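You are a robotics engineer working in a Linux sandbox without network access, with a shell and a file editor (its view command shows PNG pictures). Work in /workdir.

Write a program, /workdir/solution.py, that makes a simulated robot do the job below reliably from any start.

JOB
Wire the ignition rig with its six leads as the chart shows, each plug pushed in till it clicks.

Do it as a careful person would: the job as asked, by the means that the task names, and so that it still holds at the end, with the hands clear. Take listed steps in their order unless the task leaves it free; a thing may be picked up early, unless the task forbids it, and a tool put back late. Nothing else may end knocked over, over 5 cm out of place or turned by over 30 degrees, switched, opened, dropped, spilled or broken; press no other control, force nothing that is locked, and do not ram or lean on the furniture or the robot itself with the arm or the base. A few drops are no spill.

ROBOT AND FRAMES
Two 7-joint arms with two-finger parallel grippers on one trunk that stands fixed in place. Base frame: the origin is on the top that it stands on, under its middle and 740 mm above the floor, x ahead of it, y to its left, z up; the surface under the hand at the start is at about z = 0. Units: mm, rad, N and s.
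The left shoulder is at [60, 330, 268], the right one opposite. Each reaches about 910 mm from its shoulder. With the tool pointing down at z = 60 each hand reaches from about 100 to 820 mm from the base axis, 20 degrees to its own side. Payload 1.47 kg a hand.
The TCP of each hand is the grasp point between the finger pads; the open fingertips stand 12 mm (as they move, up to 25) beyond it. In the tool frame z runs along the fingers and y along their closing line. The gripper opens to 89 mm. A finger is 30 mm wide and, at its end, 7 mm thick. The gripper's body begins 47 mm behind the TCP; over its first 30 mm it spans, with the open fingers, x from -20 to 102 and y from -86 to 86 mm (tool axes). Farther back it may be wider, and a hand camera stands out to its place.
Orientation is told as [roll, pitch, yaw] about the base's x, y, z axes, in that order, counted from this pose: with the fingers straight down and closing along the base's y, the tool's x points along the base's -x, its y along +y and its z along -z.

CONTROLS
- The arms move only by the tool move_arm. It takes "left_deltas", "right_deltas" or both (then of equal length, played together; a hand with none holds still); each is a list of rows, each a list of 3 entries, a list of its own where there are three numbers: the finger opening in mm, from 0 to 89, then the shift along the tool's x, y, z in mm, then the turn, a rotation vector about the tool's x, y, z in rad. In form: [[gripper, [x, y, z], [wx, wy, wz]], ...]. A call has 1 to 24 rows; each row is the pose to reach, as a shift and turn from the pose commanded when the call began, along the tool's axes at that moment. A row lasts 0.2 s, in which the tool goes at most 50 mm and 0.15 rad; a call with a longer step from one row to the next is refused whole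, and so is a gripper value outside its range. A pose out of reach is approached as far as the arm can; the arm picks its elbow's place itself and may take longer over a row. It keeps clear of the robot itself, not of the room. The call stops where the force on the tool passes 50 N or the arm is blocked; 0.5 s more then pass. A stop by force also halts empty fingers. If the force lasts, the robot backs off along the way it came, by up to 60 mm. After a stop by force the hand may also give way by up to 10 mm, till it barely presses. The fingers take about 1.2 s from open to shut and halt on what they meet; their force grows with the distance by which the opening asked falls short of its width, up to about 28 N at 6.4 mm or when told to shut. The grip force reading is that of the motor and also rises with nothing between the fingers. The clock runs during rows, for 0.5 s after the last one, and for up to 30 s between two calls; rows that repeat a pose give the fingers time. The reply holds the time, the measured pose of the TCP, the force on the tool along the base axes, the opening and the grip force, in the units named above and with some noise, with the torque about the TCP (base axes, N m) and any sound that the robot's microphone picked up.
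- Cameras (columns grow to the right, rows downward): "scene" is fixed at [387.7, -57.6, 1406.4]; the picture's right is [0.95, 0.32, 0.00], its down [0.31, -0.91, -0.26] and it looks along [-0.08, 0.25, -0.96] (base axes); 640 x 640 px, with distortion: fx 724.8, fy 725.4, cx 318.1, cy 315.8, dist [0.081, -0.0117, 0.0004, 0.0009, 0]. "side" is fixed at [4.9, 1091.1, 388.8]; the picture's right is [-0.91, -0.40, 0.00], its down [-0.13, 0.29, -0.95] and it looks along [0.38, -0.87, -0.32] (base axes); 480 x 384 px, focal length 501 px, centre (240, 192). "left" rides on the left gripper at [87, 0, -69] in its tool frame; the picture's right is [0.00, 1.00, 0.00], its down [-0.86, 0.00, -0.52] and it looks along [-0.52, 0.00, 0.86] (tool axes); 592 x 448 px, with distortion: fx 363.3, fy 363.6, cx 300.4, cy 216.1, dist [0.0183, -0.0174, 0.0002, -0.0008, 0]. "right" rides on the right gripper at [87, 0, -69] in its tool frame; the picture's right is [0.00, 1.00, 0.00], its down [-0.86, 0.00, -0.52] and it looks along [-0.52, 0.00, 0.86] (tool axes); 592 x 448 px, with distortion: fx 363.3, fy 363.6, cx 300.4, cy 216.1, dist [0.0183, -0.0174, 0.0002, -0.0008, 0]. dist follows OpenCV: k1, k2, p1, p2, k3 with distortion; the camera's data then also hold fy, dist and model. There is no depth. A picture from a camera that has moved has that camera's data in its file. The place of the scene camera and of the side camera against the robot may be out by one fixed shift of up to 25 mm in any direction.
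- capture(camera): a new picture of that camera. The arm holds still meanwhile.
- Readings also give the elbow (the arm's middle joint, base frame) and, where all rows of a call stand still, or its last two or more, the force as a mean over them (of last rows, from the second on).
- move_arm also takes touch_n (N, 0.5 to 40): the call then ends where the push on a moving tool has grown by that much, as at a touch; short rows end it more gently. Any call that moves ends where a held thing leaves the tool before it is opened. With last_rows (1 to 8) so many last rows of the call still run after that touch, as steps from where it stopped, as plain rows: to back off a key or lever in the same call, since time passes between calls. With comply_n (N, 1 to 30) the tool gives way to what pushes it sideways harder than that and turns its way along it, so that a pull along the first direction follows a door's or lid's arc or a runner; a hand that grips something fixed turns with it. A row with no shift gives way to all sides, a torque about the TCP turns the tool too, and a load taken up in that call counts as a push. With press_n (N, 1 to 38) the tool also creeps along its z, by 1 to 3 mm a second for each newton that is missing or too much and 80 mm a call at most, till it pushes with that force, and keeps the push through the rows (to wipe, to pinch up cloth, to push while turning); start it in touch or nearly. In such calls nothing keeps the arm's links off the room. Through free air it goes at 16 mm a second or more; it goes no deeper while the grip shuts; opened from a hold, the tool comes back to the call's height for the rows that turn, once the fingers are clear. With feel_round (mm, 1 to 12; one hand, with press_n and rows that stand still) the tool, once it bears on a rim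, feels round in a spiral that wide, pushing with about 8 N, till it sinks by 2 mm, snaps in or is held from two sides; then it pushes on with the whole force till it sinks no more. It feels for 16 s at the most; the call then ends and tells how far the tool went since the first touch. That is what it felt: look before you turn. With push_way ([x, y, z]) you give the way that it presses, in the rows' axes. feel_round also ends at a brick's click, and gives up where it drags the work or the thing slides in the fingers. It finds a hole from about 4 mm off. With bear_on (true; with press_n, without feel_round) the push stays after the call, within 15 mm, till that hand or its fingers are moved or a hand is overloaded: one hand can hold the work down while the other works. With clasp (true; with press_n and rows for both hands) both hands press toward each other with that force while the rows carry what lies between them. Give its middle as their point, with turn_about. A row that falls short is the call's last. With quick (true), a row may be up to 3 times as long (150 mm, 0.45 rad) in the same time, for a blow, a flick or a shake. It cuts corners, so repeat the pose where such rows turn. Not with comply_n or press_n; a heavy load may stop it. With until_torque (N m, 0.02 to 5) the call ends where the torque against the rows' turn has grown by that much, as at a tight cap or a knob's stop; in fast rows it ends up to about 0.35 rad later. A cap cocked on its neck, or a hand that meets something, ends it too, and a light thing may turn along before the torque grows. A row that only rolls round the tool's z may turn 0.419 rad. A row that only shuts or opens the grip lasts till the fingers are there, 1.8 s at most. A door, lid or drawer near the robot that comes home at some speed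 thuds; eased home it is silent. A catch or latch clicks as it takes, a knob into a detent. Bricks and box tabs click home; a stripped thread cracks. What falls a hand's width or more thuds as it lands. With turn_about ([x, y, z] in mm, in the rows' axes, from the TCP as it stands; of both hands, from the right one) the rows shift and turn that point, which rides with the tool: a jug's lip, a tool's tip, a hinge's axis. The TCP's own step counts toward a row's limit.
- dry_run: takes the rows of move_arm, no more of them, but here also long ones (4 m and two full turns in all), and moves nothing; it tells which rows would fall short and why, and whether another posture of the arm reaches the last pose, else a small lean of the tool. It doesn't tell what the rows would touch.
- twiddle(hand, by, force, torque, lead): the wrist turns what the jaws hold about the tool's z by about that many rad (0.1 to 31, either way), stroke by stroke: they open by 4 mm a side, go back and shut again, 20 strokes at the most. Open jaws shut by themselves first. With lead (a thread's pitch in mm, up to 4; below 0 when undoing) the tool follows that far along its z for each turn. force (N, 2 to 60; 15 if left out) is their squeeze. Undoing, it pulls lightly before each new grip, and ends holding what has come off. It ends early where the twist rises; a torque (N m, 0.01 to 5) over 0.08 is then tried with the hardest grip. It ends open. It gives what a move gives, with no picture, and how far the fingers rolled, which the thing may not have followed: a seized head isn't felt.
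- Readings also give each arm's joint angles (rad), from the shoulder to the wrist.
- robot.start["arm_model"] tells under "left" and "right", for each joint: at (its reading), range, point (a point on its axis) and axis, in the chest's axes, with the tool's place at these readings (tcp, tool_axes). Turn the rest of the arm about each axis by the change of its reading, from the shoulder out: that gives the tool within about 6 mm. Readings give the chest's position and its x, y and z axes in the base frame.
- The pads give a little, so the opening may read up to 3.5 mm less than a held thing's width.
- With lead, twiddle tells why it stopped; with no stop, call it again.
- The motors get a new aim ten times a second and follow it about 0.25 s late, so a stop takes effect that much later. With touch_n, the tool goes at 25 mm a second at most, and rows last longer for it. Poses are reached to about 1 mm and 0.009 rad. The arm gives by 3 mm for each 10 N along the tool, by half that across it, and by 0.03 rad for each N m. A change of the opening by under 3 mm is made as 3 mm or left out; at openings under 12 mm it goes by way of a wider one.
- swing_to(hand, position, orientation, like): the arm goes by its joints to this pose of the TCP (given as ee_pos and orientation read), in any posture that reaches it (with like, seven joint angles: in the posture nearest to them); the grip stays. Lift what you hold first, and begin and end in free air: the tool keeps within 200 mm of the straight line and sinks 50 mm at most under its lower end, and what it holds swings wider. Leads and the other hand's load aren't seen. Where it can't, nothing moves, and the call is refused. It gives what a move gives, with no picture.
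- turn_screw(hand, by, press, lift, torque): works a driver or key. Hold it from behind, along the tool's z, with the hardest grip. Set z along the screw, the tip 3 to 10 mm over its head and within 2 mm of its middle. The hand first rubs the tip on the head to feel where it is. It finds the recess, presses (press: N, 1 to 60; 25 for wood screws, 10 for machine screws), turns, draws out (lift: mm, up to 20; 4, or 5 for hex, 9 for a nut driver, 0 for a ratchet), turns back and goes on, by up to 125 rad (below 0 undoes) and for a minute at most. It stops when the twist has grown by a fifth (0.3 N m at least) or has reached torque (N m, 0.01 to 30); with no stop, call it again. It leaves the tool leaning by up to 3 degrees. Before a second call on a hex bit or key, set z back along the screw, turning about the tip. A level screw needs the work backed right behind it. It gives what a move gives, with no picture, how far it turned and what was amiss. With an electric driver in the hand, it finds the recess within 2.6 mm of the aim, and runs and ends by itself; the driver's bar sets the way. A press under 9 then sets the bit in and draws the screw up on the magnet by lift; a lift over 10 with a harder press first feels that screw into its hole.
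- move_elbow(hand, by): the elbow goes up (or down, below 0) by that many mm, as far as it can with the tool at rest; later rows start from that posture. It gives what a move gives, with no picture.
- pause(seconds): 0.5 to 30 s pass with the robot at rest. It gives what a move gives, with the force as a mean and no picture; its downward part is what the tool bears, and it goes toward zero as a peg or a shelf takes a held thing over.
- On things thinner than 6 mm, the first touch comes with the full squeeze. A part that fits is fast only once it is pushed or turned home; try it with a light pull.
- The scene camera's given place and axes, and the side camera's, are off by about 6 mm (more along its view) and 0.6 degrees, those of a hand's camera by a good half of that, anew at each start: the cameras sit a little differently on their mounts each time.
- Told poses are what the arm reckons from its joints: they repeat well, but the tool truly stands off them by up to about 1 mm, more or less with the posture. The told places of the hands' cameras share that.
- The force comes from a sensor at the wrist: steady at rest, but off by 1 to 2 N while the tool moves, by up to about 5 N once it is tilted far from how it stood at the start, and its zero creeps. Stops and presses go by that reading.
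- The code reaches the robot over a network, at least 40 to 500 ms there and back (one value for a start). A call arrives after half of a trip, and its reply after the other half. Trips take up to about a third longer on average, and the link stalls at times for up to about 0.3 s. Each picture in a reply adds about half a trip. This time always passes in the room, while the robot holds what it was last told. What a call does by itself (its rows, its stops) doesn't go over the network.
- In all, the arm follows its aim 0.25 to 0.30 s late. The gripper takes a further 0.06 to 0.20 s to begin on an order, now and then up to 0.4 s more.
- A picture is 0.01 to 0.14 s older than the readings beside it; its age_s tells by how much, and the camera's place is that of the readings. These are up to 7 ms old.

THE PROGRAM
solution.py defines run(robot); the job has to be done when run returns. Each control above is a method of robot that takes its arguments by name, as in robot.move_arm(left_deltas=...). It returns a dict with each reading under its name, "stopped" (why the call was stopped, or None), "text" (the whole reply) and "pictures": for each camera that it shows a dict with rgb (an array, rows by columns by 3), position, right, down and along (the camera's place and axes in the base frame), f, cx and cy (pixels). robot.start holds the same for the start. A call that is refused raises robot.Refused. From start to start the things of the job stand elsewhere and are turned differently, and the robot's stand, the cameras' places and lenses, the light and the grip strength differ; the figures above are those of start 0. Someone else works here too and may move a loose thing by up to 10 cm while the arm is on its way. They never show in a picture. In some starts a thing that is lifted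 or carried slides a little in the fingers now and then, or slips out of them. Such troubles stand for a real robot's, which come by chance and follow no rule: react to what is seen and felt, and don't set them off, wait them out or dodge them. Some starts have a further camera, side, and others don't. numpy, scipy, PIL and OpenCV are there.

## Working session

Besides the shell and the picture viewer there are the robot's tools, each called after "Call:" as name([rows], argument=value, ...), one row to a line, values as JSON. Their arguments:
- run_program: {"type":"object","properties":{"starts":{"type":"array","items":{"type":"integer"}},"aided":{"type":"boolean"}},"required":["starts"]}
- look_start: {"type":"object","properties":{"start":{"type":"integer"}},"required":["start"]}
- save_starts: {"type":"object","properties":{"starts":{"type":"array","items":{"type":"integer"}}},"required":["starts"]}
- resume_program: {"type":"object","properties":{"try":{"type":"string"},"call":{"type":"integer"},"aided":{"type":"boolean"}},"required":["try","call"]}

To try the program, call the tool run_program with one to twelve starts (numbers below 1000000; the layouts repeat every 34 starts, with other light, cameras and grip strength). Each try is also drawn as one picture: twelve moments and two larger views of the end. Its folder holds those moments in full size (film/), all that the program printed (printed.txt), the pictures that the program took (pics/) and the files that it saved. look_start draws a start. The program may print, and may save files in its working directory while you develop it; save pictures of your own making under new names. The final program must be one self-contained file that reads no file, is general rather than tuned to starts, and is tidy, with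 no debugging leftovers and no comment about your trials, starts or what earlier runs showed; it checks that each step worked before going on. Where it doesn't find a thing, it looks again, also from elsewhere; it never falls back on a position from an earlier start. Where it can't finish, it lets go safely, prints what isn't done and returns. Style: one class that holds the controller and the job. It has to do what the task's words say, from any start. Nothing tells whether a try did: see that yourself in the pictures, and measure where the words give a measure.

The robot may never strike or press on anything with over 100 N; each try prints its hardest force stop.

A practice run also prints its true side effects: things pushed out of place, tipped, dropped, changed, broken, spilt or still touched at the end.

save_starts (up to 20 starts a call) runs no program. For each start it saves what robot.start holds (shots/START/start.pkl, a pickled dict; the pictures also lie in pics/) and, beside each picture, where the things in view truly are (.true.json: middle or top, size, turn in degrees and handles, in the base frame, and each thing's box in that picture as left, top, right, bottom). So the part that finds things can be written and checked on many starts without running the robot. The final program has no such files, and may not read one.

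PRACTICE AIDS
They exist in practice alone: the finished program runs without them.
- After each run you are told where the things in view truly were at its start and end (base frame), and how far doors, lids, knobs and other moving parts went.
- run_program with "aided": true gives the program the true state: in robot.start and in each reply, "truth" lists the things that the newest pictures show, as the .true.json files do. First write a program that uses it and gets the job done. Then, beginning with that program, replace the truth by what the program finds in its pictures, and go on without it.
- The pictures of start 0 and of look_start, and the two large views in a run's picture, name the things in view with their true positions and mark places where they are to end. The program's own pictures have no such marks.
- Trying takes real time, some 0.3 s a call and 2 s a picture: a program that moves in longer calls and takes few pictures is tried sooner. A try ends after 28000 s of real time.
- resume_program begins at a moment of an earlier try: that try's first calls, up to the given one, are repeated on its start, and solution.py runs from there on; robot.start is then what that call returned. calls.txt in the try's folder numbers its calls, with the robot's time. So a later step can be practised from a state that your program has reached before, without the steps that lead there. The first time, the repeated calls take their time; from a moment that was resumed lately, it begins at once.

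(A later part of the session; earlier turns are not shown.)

```bash
cd /workdir; for s in 36 42 43 46 47 49 50 51 53 54 56 58; do echo "=== $s"; grep -nE "RESULT|AGAIN|CAUGHT|GONE|LIFTED|NO PLAN|ODD STOP|pop|SLID|Not done|hardest" runs/012_start$s/printed.txt | cut -c1-200; done
```

```text
=== 36
39:  87.4 RESULT B True 13.2
70: 169.4 RESULT 1 True 12.8
139: 306.9    AGAIN False
172: 363.0    ODD STOP ['stops so far: 1, the hardest at 50 N', 'stopped in row 1 (left hand): the force on the tool passed its limit at 50 N (the readings are from after the stop); the commanded pose
175: 363.9 RESULT A True 8.0
195: 411.5    SLID
201: 436.4    stop: ['stops so far: 1, the hardest at 50 N', 'stopped in row 16 (left hand): the force'] [0.4 0.3 1.2] [-0.43 -0.42  4.28] [ 1.39 -0.24 -0.28  2.92 -0.88  1.17 -0.41]
209: 441.8 RESULT 2 True 13.2
231: 512.5    stop: ['stops so far: 1, the hardest at 50 N', 'stopped in row 10 (left hand): the force'] [-1.1  1.   0.4] [-0.83  0.21  4.74] [-1.73 -1.33  1.54  2.44  0.81  1.62 -1.21]
241: 519.8 RESULT battery True 13.2
256: 566.7    heard pop
263: 626.8    stop: ['stops so far: 1, the hardest at 50 N', 'stopped in row 10 (left hand): the force'] [-0.6  1.2 -1.1] [-0.01  0.87  4.96] [-0.59 -0.03 -0.06  2.57  0.32  1.16  0.32]
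272: 633.0 RESULT battery True 13.2
289: 689.6 RESULT None True 12.8
309: 761.0    stop: ['stops so far: 1, the hardest at 50 N', 'stopped in row 9 (left hand): the force '] [-0.5  0.9 -1.8] [-0.04 -0.88  5.21] [ 0.52 -0.46 -1.24  2.84  0.22  0.98  0.77]
318: 767.3 RESULT 3V True 12.8
352: 855.0    stop: ['stops so far: 1, the hardest at 50 N', 'stopped in row 15 (right hand): the forc'] [ 0.3  1.4 -2.6] [ 0.29 -0.1   6.11] [ 1.11  0.41  0.01  2.07 -1.21  0.39 -1.4 ]
367: 866.6 RESULT C True 12.8
382: 916.4    heard pop
389: 981.0    stop: ['stops so far: 1, the hardest at 50 N', 'stopped in row 16 (right hand): the forc'] [ 0.6  2.9 -0.2] [-0.17  1.05  5.11] [0.86 0.42 0.22 2.1  1.21 0.23 1.46]
403: 991.7 RESULT C True 13.2
436:1075.8    stop: ['stops so far: 1, the hardest at 50 N', 'stopped in row 8 (left hand): the force '] [-0.4  1.   2.2] [ 0.14 -0.32 12.39] [ 0.75 -0.06  0.55  2.77 -0.81  1.2  -0.4 ]
438:1079.8    stop: ['stops so far: 1, the hardest at 50 N', 'stopped in row 8 (left hand): the force '] [-0.3  0.9  1.9] [ 0.41 -0.18 12.29] [ 0.75 -0.05  0.55  2.76 -0.81  1.21 -0.4 ]
440:1084.2    stop: ['stops so far: 1, the hardest at 50 N', 'stopped in row 10 (left hand): the force'] [-0.2  1.3  1.3] [-0.23  0.64 10.99] [ 0.74 -0.05  0.55  2.77 -0.82  1.2  -0.39]
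451:1093.3    AGAIN False
458:1121.3    stop: ['stops so far: 1, the hardest at 50 N', 'stopped in row 8 (left hand): the force '] [0.8 1.5 2.3] [ 0.03 -0.3  11.97] [ 0.73 -0.06  0.56  2.77 -0.81  1.2  -0.41]
460:1125.0    stop: ['stops so far: 1, the hardest at 50 N', 'stopped in row 6 (left hand): the force '] [-0.2  1.3  2. ] [-0.1  -0.26 12.57] [ 0.74 -0.06  0.56  2.77 -0.8   1.2  -0.4 ]
462:1129.9    stop: ['stops so far: 1, the hardest at 50 N', 'stopped in row 12 (left hand): the force'] [ 0.2  1.3 -0.7] [-0.43 -0.44  7.27] [ 0.73 -0.04  0.56  2.77 -0.83  1.19 -0.38]
472:1138.2    AGAIN False
479:1176.0    stop: ['stops so far: 1, the hardest at 50 N', 'stopped in row 14 (left hand): the force'] [ 0.1  0.5 -2.1] [0.92 0.73 6.78] [ 0.72 -0.02  0.57  2.76 -0.83  1.2  -0.37]
491:1193.1    stop: ['stops so far: 1, the hardest at 50 N', 'stopped in row 14 (left hand): the force'] [-0.8  1.1  3.4] [-0.6  -1.4   3.65] [ 0.71 -0.12  0.56  2.77 -0.79  1.23 -0.46]
500:1198.7 RESULT 4 True 8.5
524:1275.1    stop: ['stops so far: 1, the hardest at 50 N', 'stopped in row 13 (left hand): the force'] [ 0.1  0.3 -1.9] [-0.09 -0.88  6.18] [ 0.49 -0.15 -0.12  2.82  1.57  0.64  0.68]
536:1285.0    AGAIN False
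543:1313.0    stop: ['stops so far: 1, the hardest at 50 N', 'stopped in row 10 (left hand): the force'] [-1.  -0.2  1.1] [ 0.53  0.27 11.73] [ 0.45 -0.17 -0.07  2.83  1.54  0.64  0.73]
557:1323.8 RESULT D True 12.8
585:1405.1    stop: ['stops so far: 1, the hardest at 50 N', 'stopped in row 14 (right hand): the forc'] [ 0.  -0.6  1.8] [0.12 0.08 8.22] [0.74 0.88 0.38 1.28 0.29 1.28 1.05]
599:1416.8    AGAIN False
606:1443.5    stop: ['stops so far: 1, the hardest at 50 N', 'stopped in row 8 (right hand): the force'] [-0.3 -0.8  1.1] [-0.28  0.66 13.97] [0.75 0.86 0.36 1.29 0.29 1.28 1.06]
608:1447.6    stop: ['stops so far: 1, the hardest at 50 N', 'stopped in row 8 (right hand): the force'] [-0.5 -1.3  1.6] [-0.66 -0.2  13.67] [0.74 0.87 0.37 1.27 0.29 1.3  1.06]
610:1451.8    stop: ['stops so far: 1, the hardest at 50 N', 'stopped in row 9 (right hand): the force'] [-0.3 -1.1  0.6] [ 0.39  0.13 12.67] [0.74 0.86 0.37 1.3  0.29 1.28 1.05]
612:1456.0    stop: ['stops so far: 1, the hardest at 50 N', 'stopped in row 8 (right hand): the force'] [-0.2 -0.2  0. ] [ 0.32 -0.16 13.87] [0.74 0.85 0.37 1.31 0.3  1.28 1.05]
614:1460.1    stop: ['stops so far: 1, the hardest at 50 N', 'stopped in row 8 (right hand): the force'] [-0.5 -1.1  1. ] [-0.19 -0.61 13.87] [0.75 0.87 0.36 1.27 0.29 1.29 1.06]
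616:1464.2    stop: ['stops so far: 1, the hardest at 50 N', 'stopped in row 8 (right hand): the force'] [-0.3 -0.9  1.3] [-0.33  0.83 13.77] [0.74 0.87 0.36 1.27 0.29 1.29 1.05]
618:1468.2    stop: ['stops so far: 1, the hardest at 50 N', 'stopped in row 7 (right hand): the force'] [ 1.1 -0.1  0.5] [ 0.66 -0.6  12.97] [0.75 0.86 0.36 1.3  0.29 1.28 1.06]
620:1472.4    stop: ['stops so far: 1, the hardest at 50 N', 'stopped in row 8 (right hand): the force'] [-0.5 -0.6  0.8] [-0.56  0.27 13.87] [0.74 0.86 0.37 1.3  0.3  1.28 1.05]
622:1476.6    stop: ['stops so far: 1, the hardest at 50 N', 'stopped in row 8 (right hand): the force'] [-0.2 -1.1  0.5] [-0.31 -0.55 13.37] [0.75 0.87 0.36 1.28 0.29 1.29 1.06]
624:1480.8    stop: ['stops so far: 1, the hardest at 50 N', 'stopped in row 9 (right hand): the force'] [-0.1 -0.7  0.7] [-1.06  0.62 13.87] [0.75 0.88 0.36 1.26 0.29 1.3  1.05]
626:1486.0    stop: ['stops so far: 1, the hardest at 50 N', 'stopped in row 14 (right hand): the forc'] [-0.9  1.9 -2.4] [-0.01  1.11  7.57] [0.74 0.86 0.37 1.32 0.3  1.26 1.04]
640:1496.8 RESULT 3 True 12.8
663:1570.8    stop: ['stops so far: 1, the hardest at 50 N', 'stopped in row 11 (right hand): the forc'] [-0.6 -0.2  2.2] [ 0.39 -0.16  5.37] [ 2.63 -0.72 -1.81  2.54  0.4   0.18  1.43]
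673:1578.0 RESULT switch True 12.8
693:1631.2 RESULT None True 12.8
716:1706.9    stop: ['stops so far: 1, the hardest at 50 N', 'stopped in row 12 (right hand): the forc'] [-0.5 -0.4  2. ] [0.14 0.56 5.33] [ 1.37  0.31 -0.29  2.23  1.37  0.48  1.23]
728:1715.9 RESULT SW True 12.8
=== 42
46:  99.2    AGAIN False
68: 145.4 RESULT B True 13.1
86: 188.2    heard pop
106: 261.8 RESULT B True 13.1
142: 343.8 RESULT 1 True 12.8
182: 437.4 RESULT A True 13.1
223: 515.7 RESULT 2 True 12.8
226: 520.6    CAUGHT 0 0 0 [285.5 250.8  76.8]
229: 523.0    CAUGHT -40 0 0 [285.1 251.9  79.6]
230: 525.6    heard pop
233: 527.6    CAUGHT 0 40 0 [285.4 254.9 135.3]
236: 531.7    CAUGHT 0 -40 0 [280. 254. 133.]
244: 551.2    GONE 2
254: 602.7 RESULT None True 2.3
287: 685.3 RESULT 2 True 13.1
318: 768.5 RESULT battery True 13.1
335: 828.7 RESULT None True 13.7
351: 884.9    SLID
379: 948.7 RESULT 3V False 12.8
409:1051.5 RESULT 3V True 18.7
411:1056.8    CAUGHT 0 0 0 [275.8 356.4 135.7]
413:1060.8    CAUGHT -40 0 0 [274.9 355.6 140.7]
416:1065.5    CAUGHT 0 40 0 [273.9 364.3 135.2]
419:1071.2    CAUGHT 0 -40 0 [309.9 350.4 136.7]
447:1143.9    SLID
461:1162.2 RESULT C True 12.8
485:1219.0 RESULT None True 13.1
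521:1301.0 RESULT 4 True 13.1
556:1410.5 RESULT D True 12.8
578:1464.5 RESULT None True 12.8
621:1568.7 RESULT 3 True 13.1
646:1633.7 RESULT None True 13.1
683:1716.8 RESULT switch True 12.8
716:1794.8 RESULT SW True 13.1
=== 43
43:  87.9 RESULT B True 13.2
80: 168.6 RESULT 1 True 7.6
97: 224.9 RESULT None True 12.9
134: 306.3 RESULT A True 12.9
183: 402.4 RESULT 2 True 12.9
218: 475.3 RESULT battery True 13.2
232: 513.3    ODD STOP ['stops so far: 1', "stopped in row 2 (left hand): the arm was blocked (arm near the robot's body); the commanded pose is now the measured one"] [ 0.2 -0.9 -0.6] [-2.48 -0.91 13
265: 591.2 RESULT 3V True 14.0
315: 690.5 RESULT C True 12.9
358: 768.6 RESULT 4 True 12.9
380: 830.0 RESULT None True 12.9
417: 908.6 RESULT D True 12.9
442: 979.8    SLID
460:1010.6 RESULT 3 True 13.7
482:1076.7 RESULT None True 12.9
508:1159.2    SLID
522:1185.6 RESULT switch True 12.9
555:1272.3 RESULT SW True 13.2
=== 46
41:  87.3 RESULT B True 13.2
72: 168.3 RESULT 1 True 13.2
124: 271.2    ODD STOP ['stops so far: 1, the hardest at 50 N', 'stopped in row 1 (left hand): the force on the tool passed its limit at 50 N (the readings are from after the stop); the commanded pose
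126: 276.5    AGAIN True
127: 279.6    heard pop
134: 304.8    stop: ['stops so far: 1, the hardest at 50 N', 'stopped in row 13 (left hand): the force'] [ 1.2  1.1 -3.2] [-0.42  0.21  6.51] [-0.73 -0.31  1.08  2.83 -0.76  0.77 -0.75]
145: 313.9    AGAIN False
152: 349.9    stop: ['stops so far: 1, the hardest at 50 N', 'stopped in row 14 (left hand): the force'] [ 1.5  1.9 -3.1] [0.32 0.69 6.85] [-0.72 -0.28  1.06  2.82 -0.77  0.79 -0.76]
168: 372.1    ODD STOP ['stops so far: 1, the hardest at 50 N', 'stopped in row 1 (left hand): the held thing left the tool; the commanded pose is now the measured one'] [-1.7  1.5  6.9] [ 1.38 -1.62 
178: 384.1    AGAIN False
183: 415.0    SLID
186: 426.9    stop: ['stops so far: 1, the hardest at 50 N', 'stopped in row 11 (left hand): the force'] [ 0.6  0.7 -3.2] [-0.18  0.16  7.06] [-0.7  -0.27  1.04  2.82 -0.81  0.8  -0.7 ]
208: 451.8 RESULT A True 19.2
228: 520.2    stop: ['stops so far: 1, the hardest at 50 N', 'stopped in row 14 (left hand): the force'] [ 2.  -0.9 -4.2] [-0.26  0.12  7.04] [-0.15  0.18  0.78  2.43 -0.38  1.37 -0.12]
238: 527.4 RESULT 2 True 12.9
259: 597.2    stop: ['stops so far: 1, the hardest at 50 N', 'stopped in row 11 (left hand): the force'] [ 0.7 -2.6  1.3] [-0.04 -0.16  4.76] [-1.89 -1.33  1.54  2.37  0.84  1.72 -1.07]
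268: 603.5 RESULT battery True 13.2
291: 677.0    stop: ['stops so far: 1, the hardest at 50 N', 'stopped in row 10 (left hand): the force'] [-1.5 -0.9  1.9] [0.04 0.73 5.45] [ 0.63 -1.02 -1.41  2.88 -0.56  1.03  1.47]
300: 683.2 RESULT 3V True 13.2
335: 771.2    stop: ['stops so far: 1, the hardest at 50 N', 'stopped in row 16 (left hand): the force'] [ 0.2 -2.8  0. ] [ 0.02 -0.21  4.07] [ 1.94 -1.18 -1.74  2.2  -0.54  1.4   1.24]
344: 777.5 RESULT C True 12.9
374: 856.7    stop: ['stops so far: 1, the hardest at 50 N', 'stopped in row 13 (left hand): the force'] [-0.7  2.3 -2.7] [-0.17  0.42  6.74] [ 0.33 -0.04  0.97  2.76 -0.82  1.19 -0.38]
385: 864.8 RESULT 4 True 13.2
415: 949.2    stop: ['stops so far: 1, the hardest at 50 N', 'stopped in row 15 (right hand): the forc'] [ 0.   0.5 -2.5] [ 0.02 -0.28  6.39] [ 1.    0.8   0.24  1.35 -0.49  1.57 -0.44]
428: 959.1 RESULT D True 12.9
451:1031.3    stop: ['stops so far: 1, the hardest at 50 N', 'stopped in row 17 (right hand): the forc'] [-1.1 -0.2  1.3] [-0.1   0.56  4.46] [0.79 0.94 0.34 1.17 0.27 1.38 0.98]
462:1039.4 RESULT 3 True 13.2
485:1115.9 RESULT None True 12.9
511:1193.5    stop: ['stops so far: 1, the hardest at 50 N', 'stopped in row 11 (left hand): the force'] [0.9 0.6 2. ] [0.51 0.02 5.71] [ 1.1   0.41 -0.07  2.02 -0.24  1.46 -0.26]
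520:1199.8 RESULT switch True 12.9
548:1291.0    stop: ['stops so far: 1, the hardest at 50 N', 'stopped in row 11 (right hand): the forc'] [-0.3 -0.9  1.9] [0.17 0.19 6.02] [ 0.58  0.53  0.9   2.29 -1.91  1.09 -0.74]
559:1299.1 RESULT SW True 13.2
=== 47
38:  86.2    AGAIN False
58: 126.4    AGAIN False
85: 195.7    AGAIN False
86: 195.7 RESULT B False 0.0
120: 278.3 RESULT B True 12.7
171: 428.3 RESULT None False 2.4
172: 435.8    ODD STOP [] [ 0.3  0.  -0.5] [-3.89  6.7   0.6 ] [ 0.92  0.48 -0.18  1.67  0.1   1.   -0.9 ]
205: 530.3    heard pop
224: 605.0    AGAIN False
248: 653.7    AGAIN False
274: 718.8    AGAIN False
275: 718.8 RESULT B False 0.0
317: 814.6    AGAIN False
339: 855.3 RESULT B True 12.7
355: 917.1 RESULT None True 1.9
387:1002.9 RESULT 1 True 12.7
420:1094.2    AGAIN False
438:1132.6    AGAIN False
471:1198.1 RESULT A True 7.6
484:1253.2    heard pop
485:1254.7 RESULT None False 1.1
497:1282.0    GONE 1
700:1548.3    heard pop
720:1619.7 RESULT A True 13.2
759:1711.6    AGAIN False
780:1751.2 RESULT 2 True 14.0
794:1771.6 NO PLAN ('red', 'battery', '3V') 2
809:1834.3    ODD STOP ['stopped in row 21 (right hand): the held thing left the tool; the commanded pose is now the measured one'] [ 0.7  0.5 -0.5] [  4.11 -40.32   0.9 ] [ 0.29  0.12  0.64  2.16 -0.
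810:1834.3 RESULT C False 0.0
854:1930.3 RESULT C True 13.2
892:2017.3 RESULT 4 True 14.0
947:2095.2 RESULT None True 12.7
984:2178.6 RESULT D True 13.2
1001:2242.3 RESULT None True 2.7
1046:2338.9    AGAIN False
1065:2375.8 RESULT 3 True 13.2
1087:2436.7 RESULT None True 12.7
1120:2516.6 RESULT switch True 12.7
1139:2566.0 RESULT None True 12.7
1170:2645.0 RESULT SW True 12.7
1249:2785.7    AGAIN False
1266:2822.2 RESULT 1 True 13.2
1303:2903.3 RESULT battery True 13.2
1322:2958.0 RESULT None True 13.2
1355:3036.2 RESULT 3V True 13.2
=== 49
43: 108.0 RESULT B True 13.3
77: 204.5 RESULT 1 True 12.8
109: 299.1 RESULT A True 12.8
126: 361.9 RESULT None True 12.8
168: 481.0 RESULT 2 True 12.8
201: 589.1 RESULT battery True 13.3
217: 657.1 RESULT None True 13.3
250: 757.8 RESULT 3V True 12.8
296: 864.5 RESULT C True 12.8
338: 960.9 RESULT 4 True 13.3
378:1063.7 RESULT D True 13.3
400:1131.0 RESULT None True 13.9
436:1231.2    AGAIN False
453:1273.8    AGAIN False
482:1342.6 RESULT 3 True 8.0
518:1438.3 RESULT switch True 12.8
537:1505.2 RESULT None True 13.9
566:1609.3 RESULT SW True 12.8
=== 50
43:  78.2 RESULT B True 12.9
60: 124.8 RESULT None True 13.3
95: 201.8    AGAIN False
110: 235.8    AGAIN False
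128: 279.1 RESULT 1 True 12.9
162: 359.7 RESULT A True 13.3
200: 443.4 RESULT 2 True 13.3
217: 498.2 RESULT None True 12.9
249: 574.0 RESULT battery True 12.9
268: 624.9 RESULT None True 13.3
315: 724.5 RESULT 3V True 13.3
359: 815.2 RESULT C True 12.9
395: 889.3 RESULT 4 True 12.9
432: 968.7 RESULT D True 13.3
471:1063.9 RESULT 3 True 13.7
509:1142.3 RESULT switch True 12.9
545:1214.4 RESULT SW True 13.3
=== 51
47: 108.9 RESULT B True 13.2
79: 195.9    AGAIN False
95: 235.3    AGAIN False
97: 238.6    SLID
118: 301.0    ODD STOP ['stopped in row 1 (left hand): the held thing left the tool; the commanded pose is now the measured one'] [-0.7  0.1  2. ] [ 0.18 -0.31  4.85] [ 0.38 -0.12  0.33  2.67 -0.47  1
127: 307.6 RESULT 1 True 7.2
161: 392.6 RESULT A True 13.2
262: 677.1    heard pop
284: 759.3 RESULT A True 13.2
318: 856.0 RESULT 2 True 12.8
353: 961.2 RESULT battery True 13.2
370:1030.8 RESULT None True 12.8
384:1097.3    SLID
401:1136.2    AGAIN False
418:1177.9    AGAIN False
436:1224.5 RESULT 3V True 12.8
488:1341.3    AGAIN False
514:1394.8 RESULT C True 13.2
552:1485.8    AGAIN False
570:1526.5 RESULT 4 True 13.2
612:1628.4 RESULT D True 12.8
631:1687.5 RESULT None True 12.8
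666:1786.5 RESULT 3 True 12.8
702:1875.0 RESULT switch True 12.8
734:1961.8 RESULT SW True 13.2
=== 53
41:  82.5 RESULT B True 13.3
75: 158.1 RESULT 1 True 12.9
90: 214.0 RESULT None True 13.3
126: 296.7 RESULT A True 12.9
161: 374.2 RESULT 2 True 13.3
194: 445.9 RESULT battery True 13.3
209: 498.1 RESULT None True 12.9
241: 571.9 RESULT 3V True 12.9
265: 638.9 RESULT None True 12.9
302: 728.4 RESULT C True 13.3
344: 810.0 RESULT 4 True 14.1
383: 887.7 RESULT D True 13.3
411: 955.6 RESULT None True 14.1
462:1062.2 RESULT 3 True 12.9
484:1125.0 RESULT None True 12.9
516:1204.3 RESULT switch True 13.3
550:1293.7 RESULT SW True 12.9
=== 54
42:  88.7 RESULT B True 12.9
75: 170.1 RESULT 1 True 12.9
128: 260.8 RESULT None True 13.3
166: 343.0 RESULT A True 13.3
184: 394.1 RESULT None True 14.0
222: 488.4 RESULT 2 True 13.3
241: 564.2 RESULT None True 13.3
275: 646.4 RESULT battery True 12.9
312: 742.9 RESULT 3V True 13.3
357: 831.5 RESULT C True 12.9
394: 909.0    AGAIN False
410: 946.0    AGAIN False
426: 990.6 RESULT 4 True 13.3
448:1053.5 RESULT None True 12.9
485:1139.0 RESULT D True 13.3
524:1225.5 RESULT 3 True 12.9
563:1311.3 RESULT switch True 12.9
611:1414.6 RESULT SW True 12.9
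=== 56
42:  92.8 RESULT B True 13.1
77: 175.3 RESULT 1 True 12.8
113: 266.8 RESULT A True 12.8
131: 320.9 RESULT None True 12.8
182: 419.7 RESULT 2 True 12.8
199: 489.7 RESULT None True 13.1
231: 580.7 RESULT battery True 12.8
248: 634.1 RESULT None True 13.1
279: 717.9 RESULT 3V True 12.8
321: 810.0 RESULT C True 13.1
359: 894.0 RESULT 4 True 13.1
381: 960.4 RESULT None True 12.8
416:1044.6 RESULT D True 13.1
435:1100.1 RESULT None True 12.8
468:1187.8 RESULT 3 True 13.1
505:1269.0 RESULT switch True 12.8
521:1322.3 RESULT None True 3.2
555:1405.4 RESULT SW True 13.1
=== 58
41:  97.8 RESULT B True 13.3
76: 188.2 RESULT 1 True 13.3
111: 293.4 RESULT A True 12.7
127: 361.3 RESULT None True 2.9
168: 465.9 RESULT 2 True 13.3
201: 552.9 RESULT battery True 13.3
233: 644.2 RESULT 3V True 13.3
276: 743.4 RESULT C True 12.7
297: 802.6    SLID
313: 839.1    AGAIN False
327: 877.9    AGAIN False
350: 943.1 RESULT 4 True 18.9
371:1017.0 RESULT None True 12.7
395:1097.8    ODD STOP ["right hand out of reach, approached as far as the arm can: row 3 (row 3: the arm would meet the robot's body; short by 5.0 mm and 0.0 rad)"] [-0.2 -0.8  0.2] [ -98.7  -134.03 
396:1097.8 RESULT D False 12.7
421:1178.7 RESULT None True 12.7
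470:1289.0 RESULT D True 13.3
488:1352.0 RESULT None True 13.7
513:1412.8    SLID
538:1471.5    AGAIN False
557:1516.8    AGAIN False
591:1591.8    AGAIN False
592:1593.2    ODD STOP ['stopped in row 4 (left hand): the held thing left the tool; the commanded pose is now the measured one'] [ 0.8 -0.5  0.4] [ -0.76  -0.13 -43.02] [ 0.49  0.42  0.1   1.96 -0.19
594:1596.2 RESULT 3 False 0.0
692:1738.8    heard pop
716:1828.2 RESULT D True 13.3
794:2048.5 RESULT None True 13.3
826:2141.0 RESULT switch True 12.7
868:2238.6    AGAIN False
906:2314.9    AGAIN False
934:2387.0    AGAIN False
935:2387.0 RESULT SW False 0.0
954:2454.3 RESULT None True 14.0
1006:2578.4    AGAIN False
1024:2620.4    AGAIN False
1047:2687.8    AGAIN False
1048:2687.8 RESULT SW False 0.0
1087:2798.1    heard pop
1108:2880.1 RESULT switch True 13.3
1147:2976.3 RESULT SW True 18.9
1268:3275.6    heard pop
1269:3275.6    ODD STOP ['stops so far: 1, the hardest at 50 N', 'stopped in row 4 (right hand): the force on the tool passed its limit at 50 N (the readings are from after the stop); the commanded po
1270:3277.2    stop: ['stops so far: 1, the hardest at 50 N', 'stopped in row 1 (right hand): the force'] [-0.7  0.3  0.3] [  26.11 -241.11  -49.03] [0.56 0.21 0.11 2.26 0.78 0.91 0.89]
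1271:3278.9 RESULT D False 2.3
1410:3461.0 NO PLAN ('orange', 'D', '3') 0
1559:3632.3 NO PLAN ('orange', 'D', '3') 0
1722:3800.3 NO PLAN ('orange', 'D', '3') 0
1812:Not done: the orange lead from D to 3.
```

```bash
cd /workdir; cat src/p0_head.py src/p1_core.py src/p8_hand.py
```

```text
"""Wires the ignition rig as its chart shows.

Lengths are in mm, angles in rad, forces in N. The rig's frame has X toward the
chart, Y toward the battery and z up from the table.
"""
import itertools
from types import SimpleNamespace as Item

import cv2
import numpy as np
from scipy.optimize import least_squares
from scipy.spatial.transform import Rotation

HANDS = ("left", "right")
UP = np.array([0.0, 0.0, 1.0])
TOOL_AT_REST = np.diag([-1.0, 1.0, -1.0])
CAMERA_IN_TOOL = np.array([87.0, 0.0, -69.0])
CAMERA_AXES = Rotation.from_matrix([[0, 1, 0], [-0.856, 0, -0.518], [-0.518, 0, 0.856]]).as_matrix()
FINGER_END, FINGER_HALF = 25.2, 15.0
WIDE_OPEN, TAKE_OPEN, LEAVE_OPEN, BOOT_OPEN = 89.0, 25.0, 19.0, 7.5

# The hand as boxes in the tool's frame: x from and to, half width in y, z from and to,
# whether it widens with the fingers, and the gap that it should keep from things.
HAND_BOXES = np.array([
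    (-15, 15, 7, 8, FINGER_END, 1, 0.7), (-15, 15, 12, -14, 8, 1, 1.5), (-15, 15, 18, -25, -14, 1, 2.5),
    (-18, 18, 48, -48, -25, 1, 4), (-21, 28, 56, -80, -48, 0, 5), (-38, 38, 54, -185, -80, 0, 5),
    (-55, -31, 17, -118, -83, 0, 5), (71, 108, 15, -99, -66, 0, 5), (37, 88, 15, -126, -92, 0, 5)])
# The same more coarsely, as balls: x, y, z, radius, and which way it goes as the fingers open.
HAND_BALLS = np.array(
    [(x, 4 * s, 15, 12, s) for x in (-7, 7) for s in (-1, 1)]
    + [(0, y * s, z, r, s) for y, z, r in ((5, -6, 17), (24, -35, 26)) for s in (-1, 1)]
    + [(2, y * s, z, r, 0) for y, z, r in ((28, -68, 33), (18, -108, 45)) for s in (-1, 1)]
    + [(0, 0, -152, 52, 0), (-43, 0, -100, 26, 0), (90, 0, -83, 25, 0), (55, 0, -110, 22, 0)])
# The mast between the arms, as rods: two ends and a radius.
MAST = (((0, 0, 0), (0, 0, 50), 55), ((-100, 0, 105), (52, 0, 105), 36), ((0, 0, 115), (-270, 0, 1100), 26))
FOLDED = np.array([0.0, -0.55, 0.0, 1.85, 0.0, 1.8, 0.0])
PARKED = np.array([0.0, -0.95, 0.0, 2.15, 0.0, 1.95, 0.0])

# The rig: sockets (X, Y), all with their mouths at one height.
MOUTH_Z = 41.0
SOCKETS = {
    "A": (19, 150), "B": (19, 50), "C": (19, -50), "D": (19, -150),
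    "3V": (-57, 70), "1": (-57, 42), "2": (-57, 14), "3": (-57, -14),
    "4": (-57, -42), "SW": (-57, -70),
    "battery": (-48, 157.5), "switch": (-48, -157.5),
}
CYLINDER_X, CYLINDER_Z = 73.0, 44.0
LABEL_X = -80.0
SCREW = (106.0, 196.0, 11.0)
BOARD, BOARD_Z = (114.0, 204.0), 11.0
# The bench's uprights and header board stand behind this X.
BACK_X = 345.0

# The chart: places on its sheet, to the right of its middle and up from its foot.
CHART_SIZE = (420.0, 300.0)
CHART_STRIP = {"1": -51.0, "2": -17.0, "3": 17.0, "4": 51.0}
CHART_POSTS = {"A": -141.0, "B": -47.0, "C": 47.0, "D": 141.0}

# A plug, along its axis from the front face of its body toward the pin.
PLUG_RADIUS, CORNER_RADIUS, BODY_LENGTH, BOOT_END = 6.5, 7.03, 28.0, 36.8
PIN_LENGTH = {"orange": 14.0, "red": 9.0, "blue": 9.0}
PLUG_COUNT = {"orange": 8, "red": 2, "blue": 2}
CORD_LENGTH, CORD_STEP = 338.0, 6.0
HIGHEST_CARRY, DRAG_HEIGHT, CLEAR_HEIGHT = 170.0, 250.0, 240.0
# Angles in degrees at which the fingers may lie to a plug, and how little each is liked.
SLANTS = {35: 0, 45: 0.3, 55: 0.8, -45: 1.0, -55: 1.0, -65: 1.3, -75: 2.0}
SHIFT_SLANTS = {90: 0, -90: 0, 70: 0.2, -70: 0.2, 50: 0.4, -55: 0.4, 35: 0.6}
# The radius of the plug's circles over its socket, one try after another, and how near its seat it has to end.
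CIRCLES, HOME_WITHIN = (14, 16, 24, 32), 1.0
# How the hand tries to get out of a cord, one try after another: along and across the fingers' plane, and a turn.
ESCAPES = ((0, 0, 0), (-40, 0, 0), (0, 40, 0), (0, -40, 0), (0, 0, 1.2), (0, 0, -1.2), (40, 0, 0))
# Where the pin feels for a hole, one try after another: along and across the fingers' plane.
PROBES = ((0, 0), (2.2, 0), (-2.2, 0), (0, 2), (0, -2), (4.4, 0), (-4.4, 0), (2.2, 2), (-2.2, -2), (2.2, -2), (-2.2, 2))


class Wiring:
    """The two arms, what their cameras have found, and the job itself."""

    def __init__(self, robot):
        self.robot = robot
        self.state = robot.start
        self.mount = {name: np.zeros(6) for name in HANDS}
        self.models = {hand: self.arm_model(hand) for hand in HANDS}
        self.aim = {hand: self.pose(hand) for hand in HANDS}
        self.opening = dict.fromkeys(HANDS, WIDE_OPEN)
        self.parked = {}
        self.rig = self.chart = self.active = None
        self.sightings, self.failures, self.heard, self.circuit = [], [], "", {}
        self.loose, self.seated, self.cords = [], {}, []
        self.spent = {socket: [] for socket in SOCKETS}

    def note(self, *words):  #DBG
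        with np.printoptions(precision=2, suppress=True, linewidth=250): print("%6.1f" % self.state["time"], *words, flush=True)  #DBG
  #DBG
    # ------------------------------------------------------------ geometry

    @staticmethod
    def unit(v):
        v = np.asarray(v, float)
        return v / np.maximum(np.linalg.norm(v, axis=-1, keepdims=True), 1e-9)

    @staticmethod
    def turn(rotvec):
        rotvec = np.asarray(rotvec, float)
        return Rotation.from_rotvec(rotvec.reshape(-1, 3)).as_matrix().reshape(rotvec.shape + (3,))

    @staticmethod
    def heading(angle):
        return np.stack([np.cos(angle), np.sin(angle), np.zeros_like(angle)], -1)

    @staticmethod
    def rod_gap(points, first, second, radius):
        span, offset = np.subtract(second, first), points - first
        return np.linalg.norm(offset - np.clip(offset @ span / (span @ span), 0, 1)[..., None] * span, axis=-1) - radius

    @staticmethod
    def box_gap(points, low, high):
        beyond = np.maximum(low - points, points - high)
        return np.linalg.norm(np.maximum(beyond, 0), axis=-1) + np.minimum(beyond.max(-1), 0)

    def from_rig(self, points, rig=None):
        rig = self.rig if rig is None else rig
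        return np.asarray(points, float) @ self.turn(UP * rig[3]).T + rig[:3]

    def to_rig(self, points):
        return (np.asarray(points, float) - self.rig[:3]) @ self.turn(UP * self.rig[3])

    def mouth(self, socket):
        return self.from_rig([*SOCKETS[socket], MOUTH_Z])

    # ------------------------------------------------------------- cameras

    def make_view(self, name, picture):
        u, _, vt = np.linalg.svd(np.array([picture[k] for k in ("right", "down", "along")], float))
        return Item(name=name, rgb=np.asarray(picture["rgb"], np.float32), told_axes=u @ vt,
                    told_eye=np.array(picture["position"], float),
                    focal=np.array([picture["f"], picture.get("fy", picture["f"])], float),
                    centre=np.array([picture["cx"], picture["cy"]], float),
                    dist=np.array(picture.get("dist", np.zeros(5)), float), maps={})

    def placed(self, view, mount=None):
        """The camera's true place and axes (as rows), with its mount's error taken out."""
        mount = self.mount.get(view.name, np.zeros(6)) if mount is None else mount
        return view.told_eye + mount[:3] @ view.told_axes, self.turn(mount[3:]).T @ view.told_axes

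    def project(self, view, points, mount=None):
        eye, axes = self.placed(view, mount)
        p = (np.asarray(points, float) - eye) @ axes.T
        depth = np.maximum(p[..., 2], 1.0)
        x, y = np.clip(p[..., 0] / depth, -1.5, 1.5), np.clip(p[..., 1] / depth, -1.5, 1.5)
        k1, k2, p1, p2, k3 = view.dist
        r2 = x * x + y * y
        radial = 1 + r2 * (k1 + r2 * (k2 + r2 * k3))
        return np.stack([x * radial + 2 * p1 * x * y + p2 * (r2 + 2 * x * x),
                         y * radial + p1 * (r2 + 2 * y * y) + 2 * p2 * x * y], -1) * view.focal + view.centre

    def rays(self, view, pixels):
        k = np.array([[view.focal[0], 0, view.centre[0]], [0, view.focal[1], view.centre[1]], [0, 0, 1]])
        flat = cv2.undistortPoints(np.asarray(pixels, float).reshape(-1, 1, 2), k, view.dist).reshape(-1, 2)
        return self.unit(np.c_[flat, np.ones(len(flat))] @ self.placed(view)[1])

    @staticmethod
    def sample(image, pixels, outside=0.0):
        """The image's values at these pixels, interpolated."""
        h, w = image.shape[:2]
        u, v = pixels[..., 0], pixels[..., 1]
        inside = (u >= 0) & (u < w - 1) & (v >= 0) & (v < h - 1)
        u, v = np.where(inside, u, 0), np.where(inside, v, 0)
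        i, j = v.astype(np.intp), u.astype(np.intp)
        a, b = u - j, v - i
        if image.ndim == 3:
            a, b, inside = a[..., None], b[..., None], inside[..., None]
        value = ((image[i, j] * (1 - a) + image[i, j + 1] * a) * (1 - b)
                 + (image[i + 1, j] * (1 - a) + image[i + 1, j + 1] * a) * b)
        return np.where(inside, value, outside)

    @staticmethod
    def lattice(origin, first, second, half_first, half_second, step):
        """A grid of points on a plane; rows run along first, columns along second."""
        i = np.arange(-round(half_first / step), round(half_first / step) + 1) * step
        j = np.arange(-round(half_second / step), round(half_second / step) + 1) * step
        return np.asarray(origin) + i[:, None, None] * np.asarray(first) + j[None, :, None] * np.asarray(second)

    @staticmethod
    def peak(scores):
        """The highest score and its place (row, column) from the middle, to a part of a cell."""
        i, j = np.unravel_index(np.argmax(scores), scores.shape)
        if not (0 < i < scores.shape[0] - 1 and 0 < j < scores.shape[1] - 1):
            return 0.0, np.zeros(2)
        parts = [0.5 * (a - c) / min(a - 2 * b + c, -1e-9) for a, b, c in (scores[i - 1:i + 2, j], scores[i, j - 1:j + 2])]
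        return scores[i, j], np.array([i, j]) + parts - (np.array(scores.shape) - 1) / 2


    # ------------------------------------------------- taking and plugging in

    def plug_in_hand(self, hand, hold):
        """The front and the frame of the held plug, as the hand stands now."""
        position, tool = self.pose(hand)
        frame = tool @ hold.tool.T
        return position - frame @ hold.tcp, frame

    def goal_frame(self, plan, hold):
        """The held plug's frame at the plan's goal."""
        return self.tipped(hold.frame, plan.goal, plan.twist, 1.0)

    def get_ready(self, plans):
        """Takes a hand to the start of the best plan that the robot can follow, and returns that plan."""
        plans, trips = sorted(plans, key=lambda plan: plan.cost), 0
        while plans and trips < 6:
            hand, hold, q = plans[0].hand, plans[0].hold, plans[0].q
            alike = [plan for plan in plans if plan.hand == hand and plan.hold is hold and abs(plan.q - q).max() < 0.3]
            plans = [plan for plan in plans if not self.holds(alike, plan)]
            plan = alike[0]; self.note("plan", hand, plan.plug.colour, self.to_rig(plan.plug.front).round(), "to", plan.goal.socket or self.to_rig(plan.goal.front).round(), "slant %.0f lean %.0f twist %.0f back %.0f height %.0f cost %.1f (hold %.1f)" % (*np.degrees([hold.slant, np.arcsin(hold.frame[2, 2]), plan.twist]), hold.back, plan.goal.height, plan.cost, hold.cost))  #DBG
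            if not self.use(hand) or not (self.calibrated(hand) or self.calibrate([hand])):
                trips += 1
                continue
            if self.opening[hand] != hold.opening:
                self.grip(hand, hold.opening)
            arrived = self.travel(hand, q, self.approach(hold, 100))
            trips += 1 if arrived else 0.4
            for plan in alike if arrived else ():
                path = [self.approach(hold, distance) for distance in (50, 0, 40)]
                path += list(zip(*self.carry(hold, plan.goal, plan.twist, 12)))
                if self.in_reach(hand, path + list(zip(*self.visit(hold, plan.goal, plan.twist)))):
                    return plan
        return None

    def close_on(self, plan):
        """Goes down to a plug, looking at it again on the way, and shuts the fingers on it.

        Returns the hold as it came out, or None."""
        hand, plug, hold = plan.hand, plan.plug, plan.hold
        views = [self.capture(hand)]
        for distance in (45, 14):
            if self.move(hand, self.approach(hold, distance), step=15, touch_n=8):
                return None
            if not hold.on_cord:
                views.append(self.capture(hand))
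                seen = self.settled(views, self.fit_plug(views, plug.colour, plug.front, plug.axis, trust=(3, 0.15)))
                self.note("   seen", distance, (seen.front - plug.front) @ hold.frame, np.degrees(seen.axis @ hold.frame[:, 1:]), "support %.2f" % seen.support, seen.views, "pic", self.shots)  #DBG
                if seen.support < 0.45 or np.linalg.norm(seen.front - plan.plug.front) > 8:
                    return None
                plug, hold = seen, self.hold_on(seen, hold.slant, hold.frame[:, 1], hold.back)
        self.move(hand, self.approach(hold, 14))
        self.move(hand, self.approach(hold, 0), step=2.5, touch_n=5)
        self.note("   at plug", self.pose(hand)[0] - self.approach(hold, 0)[0], self.force(hand))  #DBG
        position = self.pose(hand)[0]
        if np.linalg.norm(position - self.approach(hold, 0)[0]) > 3:
            return None
        hold.tcp = (position - hold.front) @ hold.frame * [1, 1, 0]
        self.grip(hand, 0.0)
        self.note("   width", self.state[hand + "_gripper_width"], self.state[hand + "_grasp_force"])  #DBG
        return hold if self.gripping(hand, hold) else None

    def gripping(self, hand, hold):
        low, high = (1.5, 7) if hold.on_cord else (10.5, 15.5)
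        return low < self.state[hand + "_gripper_width"] < high

    def see_hold(self, hand, hold, colour):
        """A picture of the held plug, with how far it shows the pin's tip from its reckoned place.

        If the plug has plainly slid in the fingers, the hold is set to match."""
        view, pin = self.capture(hand), PIN_LENGTH[colour]
        front, frame = self.plug_in_hand(hand, hold)
        # The width between the fingers tells whether they lie on flats or on corners of the plug.
        roll = np.pi / 8 - np.arccos(np.clip(self.state[hand + "_gripper_width"] / (2 * CORNER_RADIUS), 0.93, 1))
        axis, flat = frame[:, 0], self.turn(roll * frame[:, 0]) @ frame[:, 2]
        still = self.fit_plug([view], colour, front, axis, flat, (0.5, 0.02))
        slid = max((self.fit_plug([view], colour, front + slide * axis, axis, flat, (3, 0.2)) for slide in (0, 4, -4)),
                   key=lambda fit: fit.support - 0.02 * np.linalg.norm(fit.front - front))
        miss, slide = (fit.front - front + pin * (fit.axis - axis) for fit in (still, slid))
        T = [t for t in self.truth if "plug" in t["name"]]; c = front + frame[:, 0] * (PIN_LENGTH[colour] - BOOT_END) / 2; T = [t for t in T if np.linalg.norm(t["centre"] - c) < 15]  #DBG
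        self.note("   in hand", miss @ frame, "%.2f" % still.support, slide @ frame, np.degrees(slid.axis @ frame[:, 1:]).round(), "%.2f" % slid.support, self.state[hand + "_gripper_width"], "pic", self.shots, *[("truth", (t["centre"] - c) @ frame, t.get("tilt")) for t in T])  #DBG
        import pickle; pickle.dump((view.name, front, frame, colour, self.mount, self.rig, T), open("hand_%03d.pkl" % self.shots, "wb"))  #DBG
        view.miss = miss * (still.support > 0.5)
        if slid.support > max(0.6, still.support + 0.03) and np.linalg.norm(slide) > 3.5:
            position, tool = self.pose(hand)
            frame = self.turn(np.cross(axis, slid.axis)) @ frame
            hold.tool, hold.tcp, view.miss = frame.T @ tool, (position - slid.front) @ frame, np.zeros(3)
            self.note("   SLID")  #DBG
        return view

    def sight_socket(self, views, socket):
        """A socket's mouth as the marks round it place it in these pictures."""
        marks = [mark for mark in self.rig_marks().values()
                 if np.hypot(*np.subtract(mark[0][:2], SOCKETS[socket])) < 70]
        found = [(view, self.from_rig(mark[0]), self.find_mark(view, mark, 4)) for view in views for mark in marks]
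        found = [sighting for sighting in found if sighting[2] is not None]

        def misses(shift):
            errors = [self.project(view, place + shift) - pixel for view, place, pixel in found]
            return np.concatenate(errors + [shift / 1.2])

        fit = least_squares(misses, np.zeros(3), loss="cauchy")
        self.note("   socket", fit.x, len(found))  #DBG
        return self.mouth(socket) + fit.x

    def rise(self, views, mouth, colour):
        """How high over a socket's mouth these pictures show a plug's body; nan if they can't tell."""
        views = [view for view in views if self.unit(self.placed(view)[0] - mouth)[2] < 0.85]
        if not views:
            return np.nan
        fits = [self.fit_plug(views, colour, mouth + height * UP, -UP, trust=(4, 0.02),
                              bounds=lambda front, axis: 3 * (front - mouth)[:2]) for height in (0, 3, 7, 12)]
        fit = max(fits, key=lambda fit: fit.support - 0.01 * abs(fit.front - mouth)[2])
        self.note("   rise", fit.front - mouth, "%.2f" % fit.support, fit.views, "pic", getattr(self, "shots", 0), [(t["centre"] - mouth).round(1) for t in getattr(self, "truth", []) if "plug" in t["name"] and np.linalg.norm((t["centre"] - mouth)[:2]) < 8])  #DBG
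        return fit.front[2] - mouth[2] if fit.support > 0.55 else np.nan

    def circling(self, plan, hold, mouth, radius, heights):
        """The hand's poses that take the pin's tip round a socket's axis at these heights over its mouth,
        eight to a turn, and as far out as there is room."""
        hand, pin, frame = plan.hand, PIN_LENGTH[plan.plug.colour], self.goal_frame(plan, hold)
        rings = np.linspace(0, radius, 8)[:, None, None] * self.heading(np.arange(len(heights)) * np.pi / 4)
        tips = mouth + rings + np.outer(heights, UP)
        positions, tool = self.hand_at(hold, tips + pin * UP, frame)
        tools = np.broadcast_to(tool, tips.shape + (3,))
        points, radii = solids = self.solids(plan.plug)
        free = np.isfinite(self.tightness(positions[:, :, None], tools[:, :, None], 2 * CORNER_RADIUS + 3, solids, ()))
        beside = np.linalg.norm(points[:, :2] - tips[:, :, None, :2], axis=-1) - radii
        free &= ((beside > CORNER_RADIUS + 2) | (points[:, 2] + radii < tips[:, :, None, 2] - 0.2)).all(-1)
        q, reached = self.follow(hand, np.tile(self.joints(hand), free.shape + (1,)), positions, tools, 4)
        free &= reached & (self.joint_room(hand, q) > 0.03) & (self.clearance(hand, q, LEAVE_OPEN) > 5)
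        widest = np.logical_and.accumulate(free[1:]).sum(0)
        self.note("   circling", widest)  #DBG
        return [(position, tool) for position in positions[widest, np.arange(len(heights))]]

    def come_down(self, plan, hold, radius):
        """Brings the pin down to just over its socket; returns the mouth as seen and the pin's error, or None.

        It circles on the way, so that cords slip off the plug's face, and at last sweeps low cords aside:
        a cord between the plug and its socket would keep it from going home."""
        hand, colour, socket = plan.hand, plan.plug.colour, plan.goal.socket

        def over(mouth, height):
            return self.hand_at(hold, mouth + (PIN_LENGTH[colour] + height) * UP, self.goal_frame(plan, hold))

        views = [self.see_hold(hand, hold, colour)]
        for height in (45, 8):
            if height < 45:
                self.play(hand, self.circling(plan, hold, self.mouth(socket), radius, np.linspace(45, 8, 24)), touch_n=6)
            self.move(hand, over(self.mouth(socket), height), step=10, touch_n=6)
            if np.linalg.norm(self.pose(hand)[0] - over(self.mouth(socket), height)[0]) > 6:
                return None
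            if not self.gripping(hand, hold):
                return None
            views.append(self.see_hold(hand, hold, colour))
        mouth, miss = self.sight_socket(views, socket), views[-1].miss
        self.play(hand, [over(mouth - miss, 2)] + self.circling(plan, hold, mouth - miss, radius, np.full(9, 2.0)),
                  touch_n=5)
        return mouth, miss

    def press(self, hand, rest, limit, lowest):
        """Pushes down in steps, giving way sideways, till a click, a force of limit or the TCP's height lowest.

        Returns the force after each step."""
        pushes = [self.force(hand) - rest]
        while ("snap" not in self.heard and pushes[-1][2] <= limit and self.pose(hand)[0][2] >= lowest
               and len(pushes) < 25):
            self.shift(hand, np.r_[np.clip(0.1 * pushes[-1][:2], -0.6, 0.6), -1.5])
            pushes.append(self.force(hand) - rest)
            self.note("   press", "%.1f" % (self.pose(hand)[0][2] - lowest), pushes[-1])  #DBG
        return np.array(pushes)[:, 2]

    def clicked_home(self, pushes):
        """Whether the plug clicked and gave way. With a cord under its face it may click, but stays hard."""
        return "snap" in self.heard and pushes[-1] < pushes.max() - 1.5

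    def feel_hole(self, hand, hold, pin, mouth, frame):
        """Sets the pin down at one place after another till it sinks; returns the force at rest, or None."""
        def over(offset, height):
            return self.hand_at(hold, mouth + frame[:, 1:] @ offset + height * UP, frame)

        def depth():
            return pin + mouth[2] - self.plug_in_hand(hand, hold)[0][2]

        for offset in PROBES:
            self.move(hand, over(offset, pin + 3.5))
            rest = self.force(hand)
            self.move(hand, over(offset, 1), step=1, touch_n=7)
            self.note("   probe", offset, "depth %.1f" % depth(), (self.force(hand) - rest) @ frame)  #DBG
            if 1.2 < depth() < 3:
                self.press(hand, rest, 11, over(offset, pin - 3)[0][2])
            if not self.gripping(hand, hold):
                break
            if depth() > 2.6 or "snap" in self.heard:
                return rest
            self.shift(hand, UP * (3.5 + depth()))
        return None

    def push_shoulder(self, hand, hold, front, pin, rest):
        """Pushes a plug that stands in its socket till its front is at this place, with the fingers' corners
        on its shoulder. That takes more force than the grip on its sides can give."""
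        tool = self.aim[hand][1]
        over = front + BODY_LENGTH * UP - tool @ [np.sign(hold.slant) * FINGER_HALF, 0, FINGER_END]
        self.grip(hand, LEAVE_OPEN)
        self.move(hand, (over + pin * UP, tool), step=6, touch_n=6)
        self.grip(hand, BOOT_OPEN)
        self.note("   shoulder width", self.state[hand + "_gripper_width"], self.force(hand) - rest)  #DBG
        self.move(hand, (over, tool), step=1, touch_n=10)
        self.note("   shoulder at %.1f" % (self.pose(hand)[0] - over)[2], self.state[hand + "_gripper_width"], self.force(hand) - rest)  #DBG
        pushes = self.press(hand, rest, 28, over[2] - 3)
        self.note("   shoulder end %.1f" % (self.pose(hand)[0] - over)[2], self.state[hand + "_gripper_width"], self.force(hand) - rest)  #DBG
        self.move(hand, self.pose(hand))
        return pushes

    def plug_in(self, plan, hold):
        """Takes the held plug down into its socket; tells whether it clicked home.

        One that won't go home is drawn out again and comes down once more, in wider circles."""
        hand, colour, pin = plan.hand, plan.plug.colour, PIN_LENGTH[plan.plug.colour]
        for radius in CIRCLES:
            sighted = self.come_down(plan, hold, radius)
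            if sighted is None:
                break
            (mouth, miss), frame = sighted, self.goal_frame(plan, hold)
            self.heard = self.heard.replace("snap", "")
            rest = self.feel_hole(hand, hold, pin, mouth - miss, frame)
            if rest is None:
                break
            pushes = self.press(hand, rest, 20, self.hand_at(hold, mouth - miss + UP, frame)[0][2])
            self.move(hand, self.pose(hand))
            if self.clicked_home(pushes):
                return True
            seat = mouth - miss + frame[:, 2] * ((self.plug_in_hand(hand, hold)[0] - mouth + miss) @ frame[:, 2])
            blocked = pushes[-1] > 20 and radius in CIRCLES[:2]
            if "snap" in self.heard or not (blocked or self.rise([self.capture(hand)], mouth, colour) > pin - 2):
                if "snap" not in self.heard and self.clicked_home(self.push_shoulder(hand, hold, seat, pin, rest)):
                    return True
                self.grip(hand, LEAVE_OPEN)
                rise = np.nan_to_num(self.rise([self.capture(hand)], mouth, colour))
                if "snap" in self.heard and (rise < HOME_WITHIN or radius == CIRCLES[-1]):
                    return True
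                self.move(hand, self.hand_at(hold, seat + max(rise, 1) * UP, frame), step=4, touch_n=5)
                self.grip(hand, 0.0)
            self.note("   AGAIN", "snap" in self.heard)  #DBG
            if not self.gripping(hand, hold):
                break
            self.draw_out(hand, pin + 45)
        return False

    def draw_out(self, hand, height):
        """Lifts the held plug straight up. If it comes out of a socket, its pop is no cause for alarm."""
        heard = self.heard
        self.shift(hand, height * UP, step=5)
        self.heard = heard

    def lay_down(self, plan, hold):
        """Lowers the held plug to its new place on the table; tells whether it got there."""
        position, tool = self.hand_at(hold, plan.goal.front, self.goal_frame(plan, hold))
        if not self.move(plan.hand, (position + 12 * UP, tool), step=10, touch_n=6):
            self.move(plan.hand, (position, tool), step=3, touch_n=4)
        return self.pose(plan.hand)[0][2] < position[2] + 15

    def way_up(self, hand):
        """The poses that lift the hand clear. It turns its fingers down as far as it can: cords slide off them."""
        position, tool = self.aim[hand]
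        tipping = self.unit(np.cross(tool[:, 2], -UP)) * np.arccos(np.clip(-tool[2, 2], -1, 1))
        heights = np.maximum(position[2] + np.array([20, 40, 60]), [115, 145, CLEAR_HEIGHT])
        for share in (0.9, 0.5, 0.0):
            tools = [tool] + 2 * [self.turn(share * tipping) @ tool]
            ends = [self.aim[hand]] + [(np.r_[position[:2], z], axes) for z, axes in zip(heights, tools)]
            poses = [pose for start, end in zip(ends, ends[1:]) for pose in self.line(start, end, 10, 0.07)]
            positions, tools = map(np.array, zip(*poses))
            _, room, gap = self.rehearse(hand, self.joints(hand)[None], positions[None], tools[None], LEAVE_OPEN)
            if room[0] > 0.03 and gap[0] > 2:
                break
        return poses

    def withdraw(self, hand):
        """Opens the fingers and takes the hand back along them and then up.

        Where a cord has caught on the hand, it sinks, moves or turns aside and tries again."""
        if self.opening[hand] != LEAVE_OPEN:
            self.grip(hand, LEAVE_OPEN)
        self.shift(hand, -30 * self.aim[hand][1][:, 2], step=10, touch_n=6)
        stop, (position, tool) = self.play(hand, self.way_up(hand), touch_n=4), self.aim[hand]
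        place, side = np.r_[position[:2], max(position[2] - 60, 115)], self.unit(tool[:, 1] * [1, 1, 0])
        for along, across, spin in ESCAPES:
            if stop in (None, "fell short"):
                return
            self.note("   CAUGHT", along, across, spin, self.aim[hand][0])  #DBG
            aside = place + along * np.cross(side, UP) + across * side
            self.move(hand, (place, tool), (aside, self.turn(spin * UP) @ tool), step=10, touch_n=5)
            stop = self.play(hand, self.way_up(hand), touch_n=5)
        if stop:
            self.play(hand, self.way_up(hand))

    def carry_out(self, plan):
        """Takes a plug to its goal, or else puts it back; returns the place to look at next."""
        hand, socket = plan.hand, plan.goal.socket
        hold = self.close_on(plan)
        if hold is None:
            self.failures.append(self.approach(plan.hold, 0))
            self.grip(hand, plan.hold.opening)
            self.move(hand, self.approach(plan.hold, 45), step=10, touch_n=6)
            self.withdraw(hand)
            return plan.plug.front
        self.seated.pop(socket, None)
        self.draw_out(hand, 20)
        way = [self.aim[hand], self.approach(hold, 40), *zip(*self.carry(hold, plan.goal, plan.twist, 12))]
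        if plan.goal.detour:
            self.move(hand, *way, step=15, touch_n=7)
        done = not self.move(hand, *way[-1 if plan.goal.detour else 1:], step=15) and self.gripping(hand, hold)
        done = done and (self.plug_in(plan, hold) if socket else self.lay_down(plan, hold))
        self.note("RESULT", socket, bool(done), self.state[hand + "_gripper_width"])  #DBG
        if not done and self.gripping(hand, hold) and not self.opening[hand]:
            position, tool = self.aim[hand]
            self.failures.append((position, tool))
            here = np.argmin([np.linalg.norm(position - place) + 100 * np.linalg.norm(tool - axes)
                              for place, axes in way])
            self.shift(hand, UP * max(way[here][0][2] - position[2], 0), step=10)
            if not self.move(hand, *way[here::-1], step=15):
                self.move(hand, self.approach(hold, 2), step=5, touch_n=4)
        place, fellow = self.pose(hand)[0], self.fellow(plan.plug)
        self.withdraw(hand)
        moved = (plan.plug, fellow) if plan.goal.detour else (plan.plug,)
        self.loose = [plug for plug in self.loose if not self.holds(moved, plug)]
        if done and socket:
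            self.seated[socket] = Item(colour=plan.plug.colour, front=self.mouth(socket), axis=-UP, tail=plan.plug.tail)
        other = fellow.front if fellow and not (done and socket and self.circuit[socket] in self.seated) else plan.plug.front
        return (place + (plan.goal.spot if plan.goal.detour else other)) / 2
```

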